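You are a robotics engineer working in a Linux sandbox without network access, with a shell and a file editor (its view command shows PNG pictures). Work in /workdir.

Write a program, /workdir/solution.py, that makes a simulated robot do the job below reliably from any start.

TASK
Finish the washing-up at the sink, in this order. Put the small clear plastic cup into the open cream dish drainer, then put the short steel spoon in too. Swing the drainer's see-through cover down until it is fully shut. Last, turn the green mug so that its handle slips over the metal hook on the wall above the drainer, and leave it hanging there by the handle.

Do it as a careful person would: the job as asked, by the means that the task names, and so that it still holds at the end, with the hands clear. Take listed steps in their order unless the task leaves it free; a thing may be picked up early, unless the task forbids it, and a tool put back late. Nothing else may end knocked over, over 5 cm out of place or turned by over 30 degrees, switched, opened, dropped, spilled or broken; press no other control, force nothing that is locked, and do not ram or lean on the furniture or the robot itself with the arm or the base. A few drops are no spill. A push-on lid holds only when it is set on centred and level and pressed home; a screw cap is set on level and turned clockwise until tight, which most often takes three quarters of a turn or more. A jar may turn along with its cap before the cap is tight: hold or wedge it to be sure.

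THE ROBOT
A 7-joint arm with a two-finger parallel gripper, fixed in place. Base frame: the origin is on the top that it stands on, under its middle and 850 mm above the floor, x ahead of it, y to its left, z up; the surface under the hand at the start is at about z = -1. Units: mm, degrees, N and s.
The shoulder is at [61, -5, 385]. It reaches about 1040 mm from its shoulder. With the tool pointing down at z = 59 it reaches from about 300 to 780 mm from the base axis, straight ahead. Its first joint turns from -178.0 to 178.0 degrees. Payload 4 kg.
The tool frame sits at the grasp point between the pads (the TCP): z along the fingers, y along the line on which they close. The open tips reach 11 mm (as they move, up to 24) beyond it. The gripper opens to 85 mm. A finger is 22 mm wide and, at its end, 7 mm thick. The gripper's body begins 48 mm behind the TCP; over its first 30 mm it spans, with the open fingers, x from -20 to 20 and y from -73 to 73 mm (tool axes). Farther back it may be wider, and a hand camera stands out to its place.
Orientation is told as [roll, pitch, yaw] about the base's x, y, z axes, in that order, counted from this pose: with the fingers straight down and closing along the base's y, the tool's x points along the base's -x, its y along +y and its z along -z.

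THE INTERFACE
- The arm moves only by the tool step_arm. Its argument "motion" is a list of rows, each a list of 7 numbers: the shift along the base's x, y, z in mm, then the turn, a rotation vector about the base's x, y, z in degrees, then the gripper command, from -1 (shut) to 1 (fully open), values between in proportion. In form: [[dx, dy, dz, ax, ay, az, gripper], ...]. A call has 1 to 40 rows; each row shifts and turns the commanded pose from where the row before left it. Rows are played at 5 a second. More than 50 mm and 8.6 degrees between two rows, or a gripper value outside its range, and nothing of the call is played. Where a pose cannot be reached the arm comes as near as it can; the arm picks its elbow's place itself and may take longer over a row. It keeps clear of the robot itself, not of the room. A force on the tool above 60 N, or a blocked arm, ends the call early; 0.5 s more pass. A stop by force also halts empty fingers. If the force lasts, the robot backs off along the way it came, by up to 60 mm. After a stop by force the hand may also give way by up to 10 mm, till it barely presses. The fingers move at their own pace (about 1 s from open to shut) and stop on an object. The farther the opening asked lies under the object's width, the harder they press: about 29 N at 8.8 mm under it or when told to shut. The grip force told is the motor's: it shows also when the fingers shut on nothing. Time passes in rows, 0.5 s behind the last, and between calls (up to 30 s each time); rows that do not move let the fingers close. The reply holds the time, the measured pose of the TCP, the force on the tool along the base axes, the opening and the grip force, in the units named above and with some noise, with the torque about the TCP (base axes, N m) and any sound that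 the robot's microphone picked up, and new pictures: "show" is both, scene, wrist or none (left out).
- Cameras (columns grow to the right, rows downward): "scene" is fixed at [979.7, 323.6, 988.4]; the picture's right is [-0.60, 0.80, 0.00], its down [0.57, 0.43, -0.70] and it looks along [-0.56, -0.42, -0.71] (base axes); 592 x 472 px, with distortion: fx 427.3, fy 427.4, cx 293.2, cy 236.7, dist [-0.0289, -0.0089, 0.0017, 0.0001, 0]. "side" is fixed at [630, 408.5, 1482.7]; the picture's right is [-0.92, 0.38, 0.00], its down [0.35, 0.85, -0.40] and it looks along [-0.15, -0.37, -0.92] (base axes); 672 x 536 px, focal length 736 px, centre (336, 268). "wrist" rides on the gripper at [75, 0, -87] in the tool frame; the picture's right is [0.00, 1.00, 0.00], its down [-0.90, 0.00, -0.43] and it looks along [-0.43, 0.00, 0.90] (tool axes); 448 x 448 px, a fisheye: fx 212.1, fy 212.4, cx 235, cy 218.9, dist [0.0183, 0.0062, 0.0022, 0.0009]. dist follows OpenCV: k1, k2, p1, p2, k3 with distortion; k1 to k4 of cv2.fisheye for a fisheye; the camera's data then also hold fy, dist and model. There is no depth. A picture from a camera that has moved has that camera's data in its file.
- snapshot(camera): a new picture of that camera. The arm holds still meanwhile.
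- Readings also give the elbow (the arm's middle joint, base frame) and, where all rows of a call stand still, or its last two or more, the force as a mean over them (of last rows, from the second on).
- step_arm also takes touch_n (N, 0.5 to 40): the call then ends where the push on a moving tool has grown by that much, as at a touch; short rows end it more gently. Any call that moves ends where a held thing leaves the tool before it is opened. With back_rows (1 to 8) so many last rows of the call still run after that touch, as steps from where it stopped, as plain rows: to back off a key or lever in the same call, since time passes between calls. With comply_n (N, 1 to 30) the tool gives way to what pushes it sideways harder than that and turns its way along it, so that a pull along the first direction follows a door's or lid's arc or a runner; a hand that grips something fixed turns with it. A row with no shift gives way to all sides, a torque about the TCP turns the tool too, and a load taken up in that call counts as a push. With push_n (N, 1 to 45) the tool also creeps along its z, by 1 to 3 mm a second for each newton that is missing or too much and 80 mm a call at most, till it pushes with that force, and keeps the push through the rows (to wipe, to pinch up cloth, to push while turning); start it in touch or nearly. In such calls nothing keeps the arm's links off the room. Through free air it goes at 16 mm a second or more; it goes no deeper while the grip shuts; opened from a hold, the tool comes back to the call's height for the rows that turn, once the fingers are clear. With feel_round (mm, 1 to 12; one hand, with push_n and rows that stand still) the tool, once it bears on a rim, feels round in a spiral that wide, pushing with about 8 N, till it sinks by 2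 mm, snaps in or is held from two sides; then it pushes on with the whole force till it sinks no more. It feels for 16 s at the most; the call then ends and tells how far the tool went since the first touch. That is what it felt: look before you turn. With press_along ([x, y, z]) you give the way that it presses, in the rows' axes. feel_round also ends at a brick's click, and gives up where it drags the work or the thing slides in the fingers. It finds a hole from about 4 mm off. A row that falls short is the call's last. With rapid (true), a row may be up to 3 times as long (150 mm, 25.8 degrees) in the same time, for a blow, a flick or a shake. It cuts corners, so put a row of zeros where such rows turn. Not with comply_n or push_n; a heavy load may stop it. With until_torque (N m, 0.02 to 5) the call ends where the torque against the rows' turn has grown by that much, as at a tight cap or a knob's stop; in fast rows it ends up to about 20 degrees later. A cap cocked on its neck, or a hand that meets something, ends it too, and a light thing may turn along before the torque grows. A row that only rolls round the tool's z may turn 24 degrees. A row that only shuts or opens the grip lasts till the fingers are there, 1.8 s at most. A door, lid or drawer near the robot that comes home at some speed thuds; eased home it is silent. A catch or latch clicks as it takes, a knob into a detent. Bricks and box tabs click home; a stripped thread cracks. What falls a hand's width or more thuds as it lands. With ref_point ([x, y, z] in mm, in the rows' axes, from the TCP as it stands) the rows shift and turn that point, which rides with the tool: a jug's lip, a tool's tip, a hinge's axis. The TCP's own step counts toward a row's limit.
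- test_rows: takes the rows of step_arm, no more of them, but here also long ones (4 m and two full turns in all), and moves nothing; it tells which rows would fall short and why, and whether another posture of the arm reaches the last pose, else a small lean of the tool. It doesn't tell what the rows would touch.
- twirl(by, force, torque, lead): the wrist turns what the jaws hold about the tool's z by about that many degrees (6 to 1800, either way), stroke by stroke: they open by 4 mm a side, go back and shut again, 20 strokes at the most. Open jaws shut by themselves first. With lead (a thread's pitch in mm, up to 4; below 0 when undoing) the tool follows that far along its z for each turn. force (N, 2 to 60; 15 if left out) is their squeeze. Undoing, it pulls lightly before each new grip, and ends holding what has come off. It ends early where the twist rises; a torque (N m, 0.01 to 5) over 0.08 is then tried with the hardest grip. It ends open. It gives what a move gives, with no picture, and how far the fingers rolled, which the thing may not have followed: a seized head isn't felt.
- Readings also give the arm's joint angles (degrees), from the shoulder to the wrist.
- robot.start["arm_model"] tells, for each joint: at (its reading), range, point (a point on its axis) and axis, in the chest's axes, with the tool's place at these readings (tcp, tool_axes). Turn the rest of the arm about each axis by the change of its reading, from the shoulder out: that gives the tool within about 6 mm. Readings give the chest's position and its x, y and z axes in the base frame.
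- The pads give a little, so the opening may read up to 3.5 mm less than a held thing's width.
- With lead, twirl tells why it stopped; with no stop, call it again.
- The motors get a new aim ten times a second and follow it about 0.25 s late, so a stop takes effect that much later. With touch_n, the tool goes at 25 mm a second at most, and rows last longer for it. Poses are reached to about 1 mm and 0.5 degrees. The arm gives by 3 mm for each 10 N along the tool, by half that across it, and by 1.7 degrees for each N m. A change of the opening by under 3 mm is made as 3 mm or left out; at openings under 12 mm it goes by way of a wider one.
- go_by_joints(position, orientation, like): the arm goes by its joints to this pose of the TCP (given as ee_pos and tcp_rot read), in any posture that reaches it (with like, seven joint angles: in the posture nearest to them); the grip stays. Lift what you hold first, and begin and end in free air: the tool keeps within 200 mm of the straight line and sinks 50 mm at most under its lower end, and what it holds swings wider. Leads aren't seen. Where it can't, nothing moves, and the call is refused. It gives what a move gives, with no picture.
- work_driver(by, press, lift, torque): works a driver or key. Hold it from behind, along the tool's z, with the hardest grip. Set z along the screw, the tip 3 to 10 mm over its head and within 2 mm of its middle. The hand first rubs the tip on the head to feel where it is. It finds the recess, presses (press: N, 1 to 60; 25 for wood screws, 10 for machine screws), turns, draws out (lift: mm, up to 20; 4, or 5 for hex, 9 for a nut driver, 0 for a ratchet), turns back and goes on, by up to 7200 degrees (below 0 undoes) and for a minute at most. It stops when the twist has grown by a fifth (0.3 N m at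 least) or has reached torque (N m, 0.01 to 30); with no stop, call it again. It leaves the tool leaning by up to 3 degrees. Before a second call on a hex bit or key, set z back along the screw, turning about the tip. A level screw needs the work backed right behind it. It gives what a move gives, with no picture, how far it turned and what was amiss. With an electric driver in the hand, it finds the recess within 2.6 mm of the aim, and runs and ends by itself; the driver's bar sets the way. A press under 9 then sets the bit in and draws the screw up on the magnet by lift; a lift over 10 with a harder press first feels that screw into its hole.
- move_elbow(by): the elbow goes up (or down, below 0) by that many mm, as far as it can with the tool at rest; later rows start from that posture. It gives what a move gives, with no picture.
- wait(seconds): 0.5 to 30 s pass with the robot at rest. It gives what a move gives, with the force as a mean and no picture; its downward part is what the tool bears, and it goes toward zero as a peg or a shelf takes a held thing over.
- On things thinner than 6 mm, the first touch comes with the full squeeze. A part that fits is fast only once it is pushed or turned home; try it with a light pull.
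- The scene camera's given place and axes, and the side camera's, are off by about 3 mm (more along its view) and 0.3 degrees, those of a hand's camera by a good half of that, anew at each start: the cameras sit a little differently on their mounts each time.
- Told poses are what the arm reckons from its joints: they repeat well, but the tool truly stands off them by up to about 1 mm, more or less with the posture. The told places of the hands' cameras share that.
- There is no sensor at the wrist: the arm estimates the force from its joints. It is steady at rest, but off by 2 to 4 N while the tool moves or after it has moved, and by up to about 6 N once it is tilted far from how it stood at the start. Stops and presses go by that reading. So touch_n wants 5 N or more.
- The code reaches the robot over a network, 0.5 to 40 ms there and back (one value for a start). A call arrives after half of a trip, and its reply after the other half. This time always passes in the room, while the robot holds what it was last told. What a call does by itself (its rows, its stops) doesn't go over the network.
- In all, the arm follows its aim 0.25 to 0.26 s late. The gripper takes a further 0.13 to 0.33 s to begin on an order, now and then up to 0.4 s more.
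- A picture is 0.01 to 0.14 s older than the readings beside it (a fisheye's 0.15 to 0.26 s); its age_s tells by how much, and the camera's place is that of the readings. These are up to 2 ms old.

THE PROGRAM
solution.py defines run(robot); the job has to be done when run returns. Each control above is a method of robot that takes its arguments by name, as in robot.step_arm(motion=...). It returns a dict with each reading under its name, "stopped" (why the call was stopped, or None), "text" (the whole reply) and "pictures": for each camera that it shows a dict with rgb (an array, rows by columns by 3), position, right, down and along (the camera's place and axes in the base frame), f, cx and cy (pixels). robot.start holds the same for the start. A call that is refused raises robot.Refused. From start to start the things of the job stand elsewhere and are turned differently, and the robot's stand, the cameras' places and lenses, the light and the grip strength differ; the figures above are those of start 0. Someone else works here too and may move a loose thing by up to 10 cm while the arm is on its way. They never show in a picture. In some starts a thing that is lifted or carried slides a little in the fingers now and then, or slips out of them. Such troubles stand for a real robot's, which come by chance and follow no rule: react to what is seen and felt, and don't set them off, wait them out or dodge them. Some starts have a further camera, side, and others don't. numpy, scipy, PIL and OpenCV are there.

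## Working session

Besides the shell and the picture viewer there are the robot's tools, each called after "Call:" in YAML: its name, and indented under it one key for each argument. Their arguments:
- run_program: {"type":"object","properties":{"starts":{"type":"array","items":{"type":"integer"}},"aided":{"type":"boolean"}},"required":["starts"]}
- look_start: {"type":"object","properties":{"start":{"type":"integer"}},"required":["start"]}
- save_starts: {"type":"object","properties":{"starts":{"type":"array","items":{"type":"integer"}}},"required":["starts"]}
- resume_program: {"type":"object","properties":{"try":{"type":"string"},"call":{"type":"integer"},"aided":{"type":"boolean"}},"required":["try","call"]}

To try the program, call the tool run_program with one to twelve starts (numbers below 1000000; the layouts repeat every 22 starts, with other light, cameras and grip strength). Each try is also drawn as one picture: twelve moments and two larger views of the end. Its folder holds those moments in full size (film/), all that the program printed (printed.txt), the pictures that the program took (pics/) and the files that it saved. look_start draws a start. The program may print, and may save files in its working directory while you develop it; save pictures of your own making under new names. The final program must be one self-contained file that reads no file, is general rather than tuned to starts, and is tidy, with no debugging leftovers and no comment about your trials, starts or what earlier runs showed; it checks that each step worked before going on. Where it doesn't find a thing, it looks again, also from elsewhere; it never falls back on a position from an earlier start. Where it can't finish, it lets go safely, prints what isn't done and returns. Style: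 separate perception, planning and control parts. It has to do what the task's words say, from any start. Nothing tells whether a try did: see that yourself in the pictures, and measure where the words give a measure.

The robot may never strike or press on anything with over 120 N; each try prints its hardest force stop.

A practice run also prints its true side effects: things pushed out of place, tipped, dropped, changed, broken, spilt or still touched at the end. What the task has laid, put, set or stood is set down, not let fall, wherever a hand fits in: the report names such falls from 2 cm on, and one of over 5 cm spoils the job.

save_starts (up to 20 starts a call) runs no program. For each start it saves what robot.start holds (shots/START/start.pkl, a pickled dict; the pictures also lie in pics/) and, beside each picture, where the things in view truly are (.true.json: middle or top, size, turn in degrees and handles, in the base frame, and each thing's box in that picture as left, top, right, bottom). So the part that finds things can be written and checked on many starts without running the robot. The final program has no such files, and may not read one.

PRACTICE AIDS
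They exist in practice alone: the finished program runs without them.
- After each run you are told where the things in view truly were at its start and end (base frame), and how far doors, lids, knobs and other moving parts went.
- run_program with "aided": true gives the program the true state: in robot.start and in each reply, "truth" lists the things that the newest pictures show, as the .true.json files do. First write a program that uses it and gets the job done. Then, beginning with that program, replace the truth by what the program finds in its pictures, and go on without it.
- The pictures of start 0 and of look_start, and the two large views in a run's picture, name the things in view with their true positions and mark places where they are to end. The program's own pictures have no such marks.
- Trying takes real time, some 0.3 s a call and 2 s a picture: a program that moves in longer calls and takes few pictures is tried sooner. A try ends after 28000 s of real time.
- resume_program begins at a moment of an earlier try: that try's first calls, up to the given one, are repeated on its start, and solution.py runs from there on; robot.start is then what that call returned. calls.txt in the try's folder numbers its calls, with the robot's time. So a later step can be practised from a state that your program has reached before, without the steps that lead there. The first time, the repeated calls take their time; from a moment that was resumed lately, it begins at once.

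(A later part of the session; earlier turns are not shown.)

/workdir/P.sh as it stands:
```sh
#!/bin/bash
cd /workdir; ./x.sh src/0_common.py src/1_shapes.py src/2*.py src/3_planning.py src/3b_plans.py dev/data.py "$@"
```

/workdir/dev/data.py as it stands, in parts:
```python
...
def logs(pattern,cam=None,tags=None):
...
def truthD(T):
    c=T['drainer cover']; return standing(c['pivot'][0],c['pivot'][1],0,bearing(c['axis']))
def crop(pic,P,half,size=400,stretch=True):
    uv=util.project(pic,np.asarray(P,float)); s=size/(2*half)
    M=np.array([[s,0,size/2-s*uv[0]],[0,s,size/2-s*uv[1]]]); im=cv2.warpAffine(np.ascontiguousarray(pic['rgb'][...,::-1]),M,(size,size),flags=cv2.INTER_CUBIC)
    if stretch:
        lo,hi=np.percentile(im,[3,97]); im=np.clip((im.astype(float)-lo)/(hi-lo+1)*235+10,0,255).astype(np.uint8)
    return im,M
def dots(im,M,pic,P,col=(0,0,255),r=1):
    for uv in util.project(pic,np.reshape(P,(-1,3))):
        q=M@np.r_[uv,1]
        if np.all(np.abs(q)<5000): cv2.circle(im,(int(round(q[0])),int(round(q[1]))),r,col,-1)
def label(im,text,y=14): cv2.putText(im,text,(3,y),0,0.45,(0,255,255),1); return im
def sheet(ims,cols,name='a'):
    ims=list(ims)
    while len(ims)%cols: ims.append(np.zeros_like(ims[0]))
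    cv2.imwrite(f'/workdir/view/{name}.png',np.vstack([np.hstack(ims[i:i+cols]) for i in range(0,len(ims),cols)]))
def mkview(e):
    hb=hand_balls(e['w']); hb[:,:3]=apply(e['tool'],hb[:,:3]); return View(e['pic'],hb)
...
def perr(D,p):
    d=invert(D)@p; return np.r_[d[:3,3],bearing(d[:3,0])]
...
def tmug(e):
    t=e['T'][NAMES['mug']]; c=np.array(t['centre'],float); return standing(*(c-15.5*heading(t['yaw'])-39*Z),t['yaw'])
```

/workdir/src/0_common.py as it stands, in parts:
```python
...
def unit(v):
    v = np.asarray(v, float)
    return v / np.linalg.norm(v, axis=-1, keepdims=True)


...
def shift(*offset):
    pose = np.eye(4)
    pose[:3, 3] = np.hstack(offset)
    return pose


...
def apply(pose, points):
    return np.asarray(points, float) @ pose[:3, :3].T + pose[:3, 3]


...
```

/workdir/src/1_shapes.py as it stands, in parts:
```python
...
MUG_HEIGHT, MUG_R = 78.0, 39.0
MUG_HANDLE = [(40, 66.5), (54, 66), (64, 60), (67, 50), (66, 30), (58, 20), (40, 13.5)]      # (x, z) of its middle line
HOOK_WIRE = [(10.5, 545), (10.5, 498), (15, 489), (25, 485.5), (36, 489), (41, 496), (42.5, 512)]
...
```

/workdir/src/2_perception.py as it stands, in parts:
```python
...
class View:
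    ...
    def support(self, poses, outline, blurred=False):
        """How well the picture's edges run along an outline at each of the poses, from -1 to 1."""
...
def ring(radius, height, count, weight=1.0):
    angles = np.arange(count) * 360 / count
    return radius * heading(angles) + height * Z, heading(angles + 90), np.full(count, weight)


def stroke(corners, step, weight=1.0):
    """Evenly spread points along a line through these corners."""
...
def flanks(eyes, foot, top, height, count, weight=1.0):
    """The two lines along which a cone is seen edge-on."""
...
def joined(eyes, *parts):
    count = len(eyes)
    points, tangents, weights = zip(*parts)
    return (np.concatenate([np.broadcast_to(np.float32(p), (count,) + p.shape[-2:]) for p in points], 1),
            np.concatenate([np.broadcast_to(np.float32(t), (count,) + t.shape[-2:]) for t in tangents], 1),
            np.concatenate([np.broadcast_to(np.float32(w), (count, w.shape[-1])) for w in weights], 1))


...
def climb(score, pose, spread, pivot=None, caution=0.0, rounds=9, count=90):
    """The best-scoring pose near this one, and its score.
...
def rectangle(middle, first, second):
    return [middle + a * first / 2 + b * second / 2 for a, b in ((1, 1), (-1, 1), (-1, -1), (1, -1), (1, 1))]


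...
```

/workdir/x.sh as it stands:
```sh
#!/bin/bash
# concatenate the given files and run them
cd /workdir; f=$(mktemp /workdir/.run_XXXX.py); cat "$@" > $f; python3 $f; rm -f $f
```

View /workdir/view/a.png

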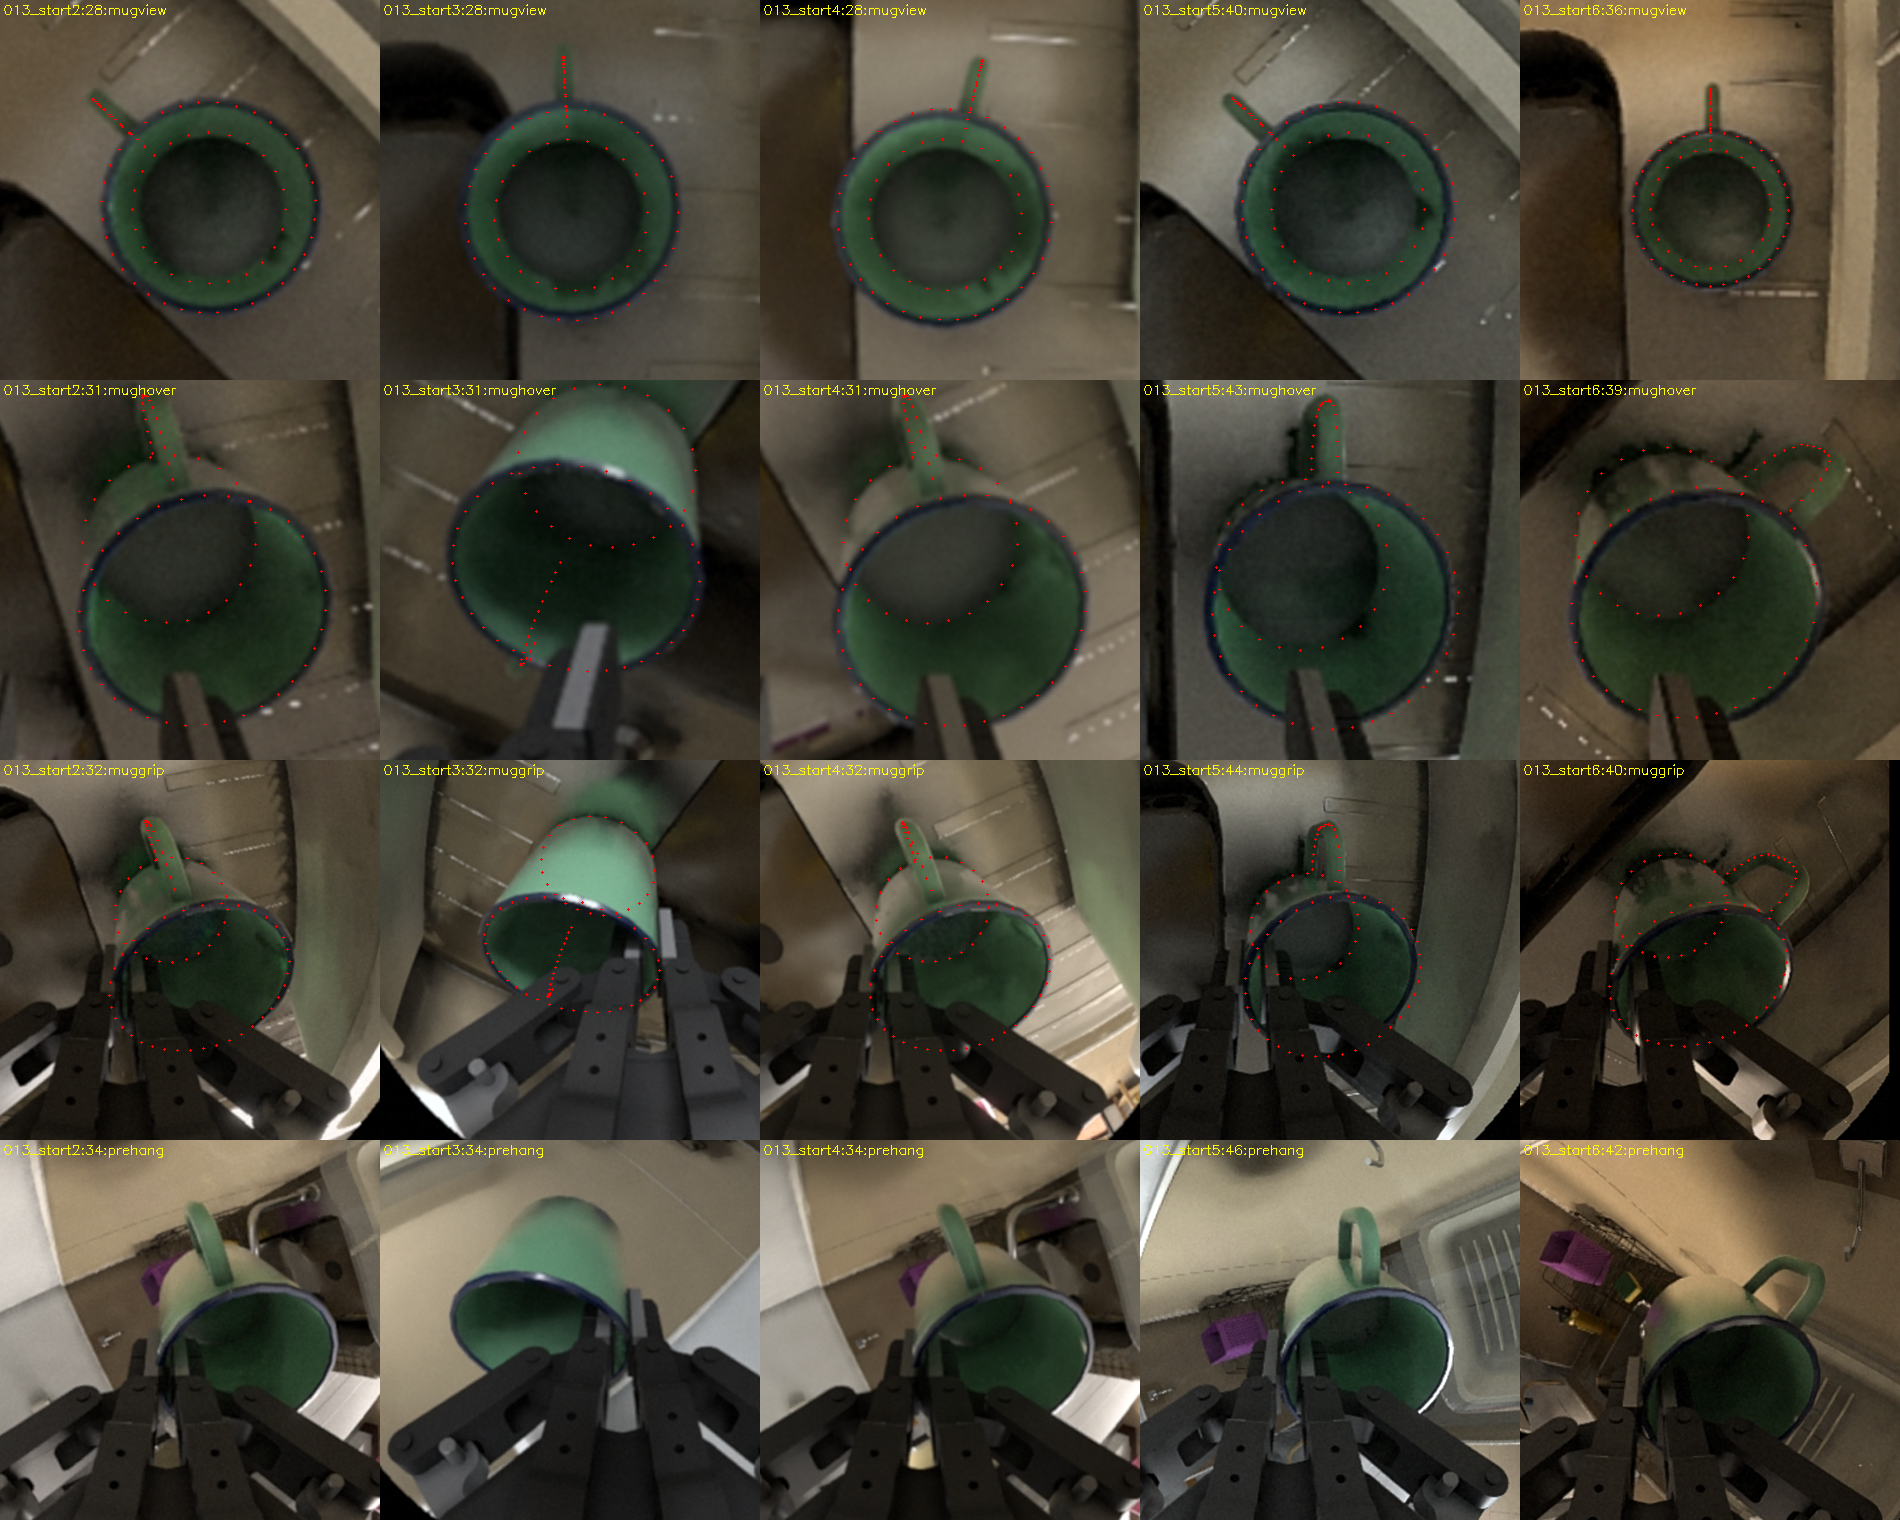

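```bash
cd /workdir; cat >> src/2_perception.py <<'EOF'

PS=dict(r=38.3,z=77,fr=35.5,fz=5,orad=37,tube=3.3,hx=0,hz=0,wh=1.0,wf=0.5,wk=0.5,hs=1.0)

def behind_mug(points, eyes):
    """Whether the mug's body hides these points."""
    rays = eyes[:, None] - points
    a = (rays[..., :2] ** 2).sum(-1) + 1e-6
    middle = -(points[..., :2] * rays[..., :2]).sum(-1) / a
    half = np.sqrt(np.maximum(middle ** 2 - ((points[..., :2] ** 2).sum(-1) - (MUG_R - 1) ** 2) / a, 0))
    foot, top = ((z - points[..., 2]) / (rays[..., 2] + 1e-6) for z in (0, MUG_HEIGHT))
    return np.maximum(np.maximum(middle - half, np.minimum(foot, top)), 0.01) < np.minimum(middle + half, np.maximum(foot, top))


def body_lines(eyes):
    floor, along, weights = ring(PS['fr'], PS['fz'], 24, PS['wf'])
    rays = eyes[:, None] - floor
    mouth = floor + rays * ((MUG_HEIGHT - 5) / np.maximum(rays[..., 2:], 1))
    foot = ring(PS['orad'], 2, 24, PS['wk'])
    return [ring(PS['r'], PS['z'], 40), flanks(eyes, PS['orad'], PS['orad'], MUG_HEIGHT, 6, PS['wk']),
            (floor, along, weights * (np.hypot(mouth[..., 0], mouth[..., 1]) < MUG_R - 4)),
            (*foot[:2], foot[2] * ~behind_mug(1.04 * foot[0], eyes))]


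def handle_lines(eyes):
    middle, along, weights = stroke([(40+(x-40)*PS['hs']+PS['hx'], 0, z+PS['hz']) for x, z in MUG_HANDLE], 6, PS['wh'])
    across = np.cross(along, unit(eyes[:, None] - middle))
    slant = np.linalg.norm(across, axis=-1)
    weights = weights * slant ** 2 * ~behind_mug(middle, eyes)
    return [(middle + side * across / (slant[..., None] + 1e-6), along, weights) for side in (-PS['tube'], PS['tube'])]


def mug_body_outline(eyes):
    return joined(eyes, *body_lines(eyes))


def mug_outline(eyes):
    return joined(eyes, *body_lines(eyes), *handle_lines(eyes))
EOF
cat > dev/p16.py <<'EOF'
E=[(mkview(e),tmug(e),e) for e in logs('013_start[23456]','wrist',['mugview','mughover','muggrip'])]
def ev(show=False):
    S=[];Er=[]
    for v,p,e in E:
        q,s=climb(lambda P:v.support(P,mug_outline),p,[2,2,1,0,0,3],rounds=8,count=70); S.append(s); Er.append(perr(p,q))
        if show: print(e['id'],round(s,2),perr(p,q))
    return f'{np.mean(S):.4f} rms {np.sqrt(np.mean(np.square(Er),0))} mean {np.mean(Er,0)}'
print(ev(True))
for k,vals in dict(r=(37,37.7,39,40),z=(75,76,78),fr=(34.5,36.5),fz=(2,8),orad=(36,38,39),tube=(2.8,3.8,4.3),hx=(-1.5,1.5),hz=(-2,2,4),hs=(0.93,1.07)).items():
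    old=PS[k]
    for x in vals: PS[k]=x; print(k,x,ev())
    PS[k]=old
EOF
./P.sh dev/p16.py
```

```text
013_start2:28:mugview 0.66 [ 0.8  0.3  1.5 -1.8]
013_start2:31:mughover 0.55 [ 2.  -0.6  4.2 -0.1]
013_start2:32:muggrip 0.47 [ 2.2 -1.9  2.7  1.3]
013_start3:28:mugview 0.63 [ 2.8 -0.7  0.4  1.3]
013_start3:31:mughover 0.56 [-2.  -1.9  1.9 15.1]
013_start3:32:muggrip 0.46 [-2.2 -2.1  1.2  0. ]
013_start4:28:mugview 0.63 [-0.8 -0.8 -1.9  1.8]
013_start4:31:mughover 0.51 [ 0.1 -0.7  2.7  2.2]
013_start4:32:muggrip 0.45 [ 1.8  1.2  2.9 -0.9]
013_start5:40:mugview 0.68 [ 2.2  1.1 -2.5  0.8]
013_start5:43:mughover 0.64 [ 0.9  1.4 -1.4  0.2]
013_start5:44:muggrip 0.56 [ 1.   2.1 -2.6 -1. ]
013_start6:36:mugview 0.67 [ 1.2 -0.   2.1 -1.1]
013_start6:39:mughover 0.57 [ 0.7 -0.3  3.2 -1.8]
013_start6:40:muggrip 0.51 [ 0.1 -0.5  2.3 -2. ]
0.5696 rms [1.6 1.3 2.4 4.1] mean [ 0.7 -0.2  1.1  0.9]
r 37 0.5545 rms [1.8 1.5 2.7 2.1] mean [ 0.5 -0.3  2.5 -0.7]
r 37.7 0.5666 rms [1.7 1.5 2.3 2.5] mean [ 0.5 -0.5  1.8  0.9]
r 39 0.5744 rms [1.7 1.1 2.6 2. ] mean [ 0.2 -0.3  0.5  0. ]
r 40 0.5613 rms [1.2 1.1 2.2 1.3] mean [-0.2 -0.2 -0.7 -0.5]
z 75 0.5689 rms [1.7 1.3 2.6 1.7] mean [ 0.5 -0.5  1.8 -0.3]
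z 76 0.5695 rms [1.6 1.3 2.4 1.6] mean [ 0.6 -0.5  1.3  0.4]
z 78 0.5749 rms [1.8 1.4 2.4 2.6] mean [ 0.4 -0.2  0.7  0.3]
fr 34.5 0.5737 rms [1.7 1.3 2.4 1.7] mean [ 0.7 -0.3  1.4  0.3]
fr 36.5 0.5688 rms [1.7 1.3 2.3 4.2] mean [ 0.5 -0.3  0.5  0.5]
fz 2 0.5704 rms [1.6 1.2 2.3 3.2] mean [ 0.4 -0.3  1.1  0.4]
fz 8 0.5681 rms [1.6 1.2 2.2 1.8] mean [ 0.6 -0.4  0.6 -0. ]
orad 36 0.5731 rms [1.7 1.2 2.4 2.4] mean [ 0.7 -0.3  1.   0.6]
orad 38 0.5689 rms [1.7 1.2 2.3 1.9] mean [ 0.5 -0.4  1.  -0.1]
orad 39 0.5621 rms [1.7 1.3 2.  1.8] mean [-0.2 -0.5  0.5  0. ]
tube 2.8 0.5623 rms [1.6 1.3 2.2 1.6] mean [ 0.6 -0.5  0.9 -0.3]
tube 3.8 0.5687 rms [1.6 1.2 2.3 2.5] mean [ 0.7 -0.2  1.   0.4]
tube 4.3 0.5653 rms [1.5 1.3 2.2 3.4] mean [ 0.7 -0.4  0.8  0.7]
hx -1.5 0.5635 rms [1.7 1.3 2.3 3.4] mean [ 0.9 -0.4  1.3  0.8]
hx 1.5 0.5642 rms [1.5 1.4 2.3 2. ] mean [ 0.3 -0.4  0.9  0.3]
hz -2 0.5677 rms [1.4 1.5 2.1 4.3] mean [ 0.7 -0.5  0.9  0.6]
hz 2 0.5701 rms [1.8 1.2 2.5 1.9] mean [ 0.7 -0.1  1.3  0.4]
hz 4 0.5686 rms [1.7 1.3 2.4 1.9] mean [ 0.7 -0.2  1.3  0.7]
hs 0.93 0.5741 rms [1.6 1.3 2.3 2.1] mean [ 0.7 -0.4  1.1  0.4]
hs 1.07 0.5638 rms [1.6 1.2 2.4 2. ] mean [ 0.6 -0.3  1.1  0.3]
```

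```bash
cd /workdir; cat > dev/p17.py <<'EOF'
ims=[]
Wi=np.array([(0,y,z) for y,z in HOOK_WIRE])
P=np.vstack([stroke(Wi,5)[0],stroke(rectangle(np.array([0,1,560]),72*X,74*Z),6)[0],stroke(rectangle(np.array([0,8,557.5]),26*X,27*Z),6)[0]])
for cam,tag,h in (('wrist','hook1',75),('wrist','hook2',75),('scene','hook1',40),('wrist','prehang',100)):
  for e in list(logs('013_start[23456]',cam,[tag]))[:5]:
    W=truthD(e['T'])@shift(72,-175,0); im,M=crop(e['pic'],apply(W,(0,15,540)),h,380,True); dots(im,M,e['pic'],apply(W,P))
    ims.append(label(im,e['id']))
sheet(ims,5)
EOF
./P.sh dev/p17.py
```

```text
(no output)
```

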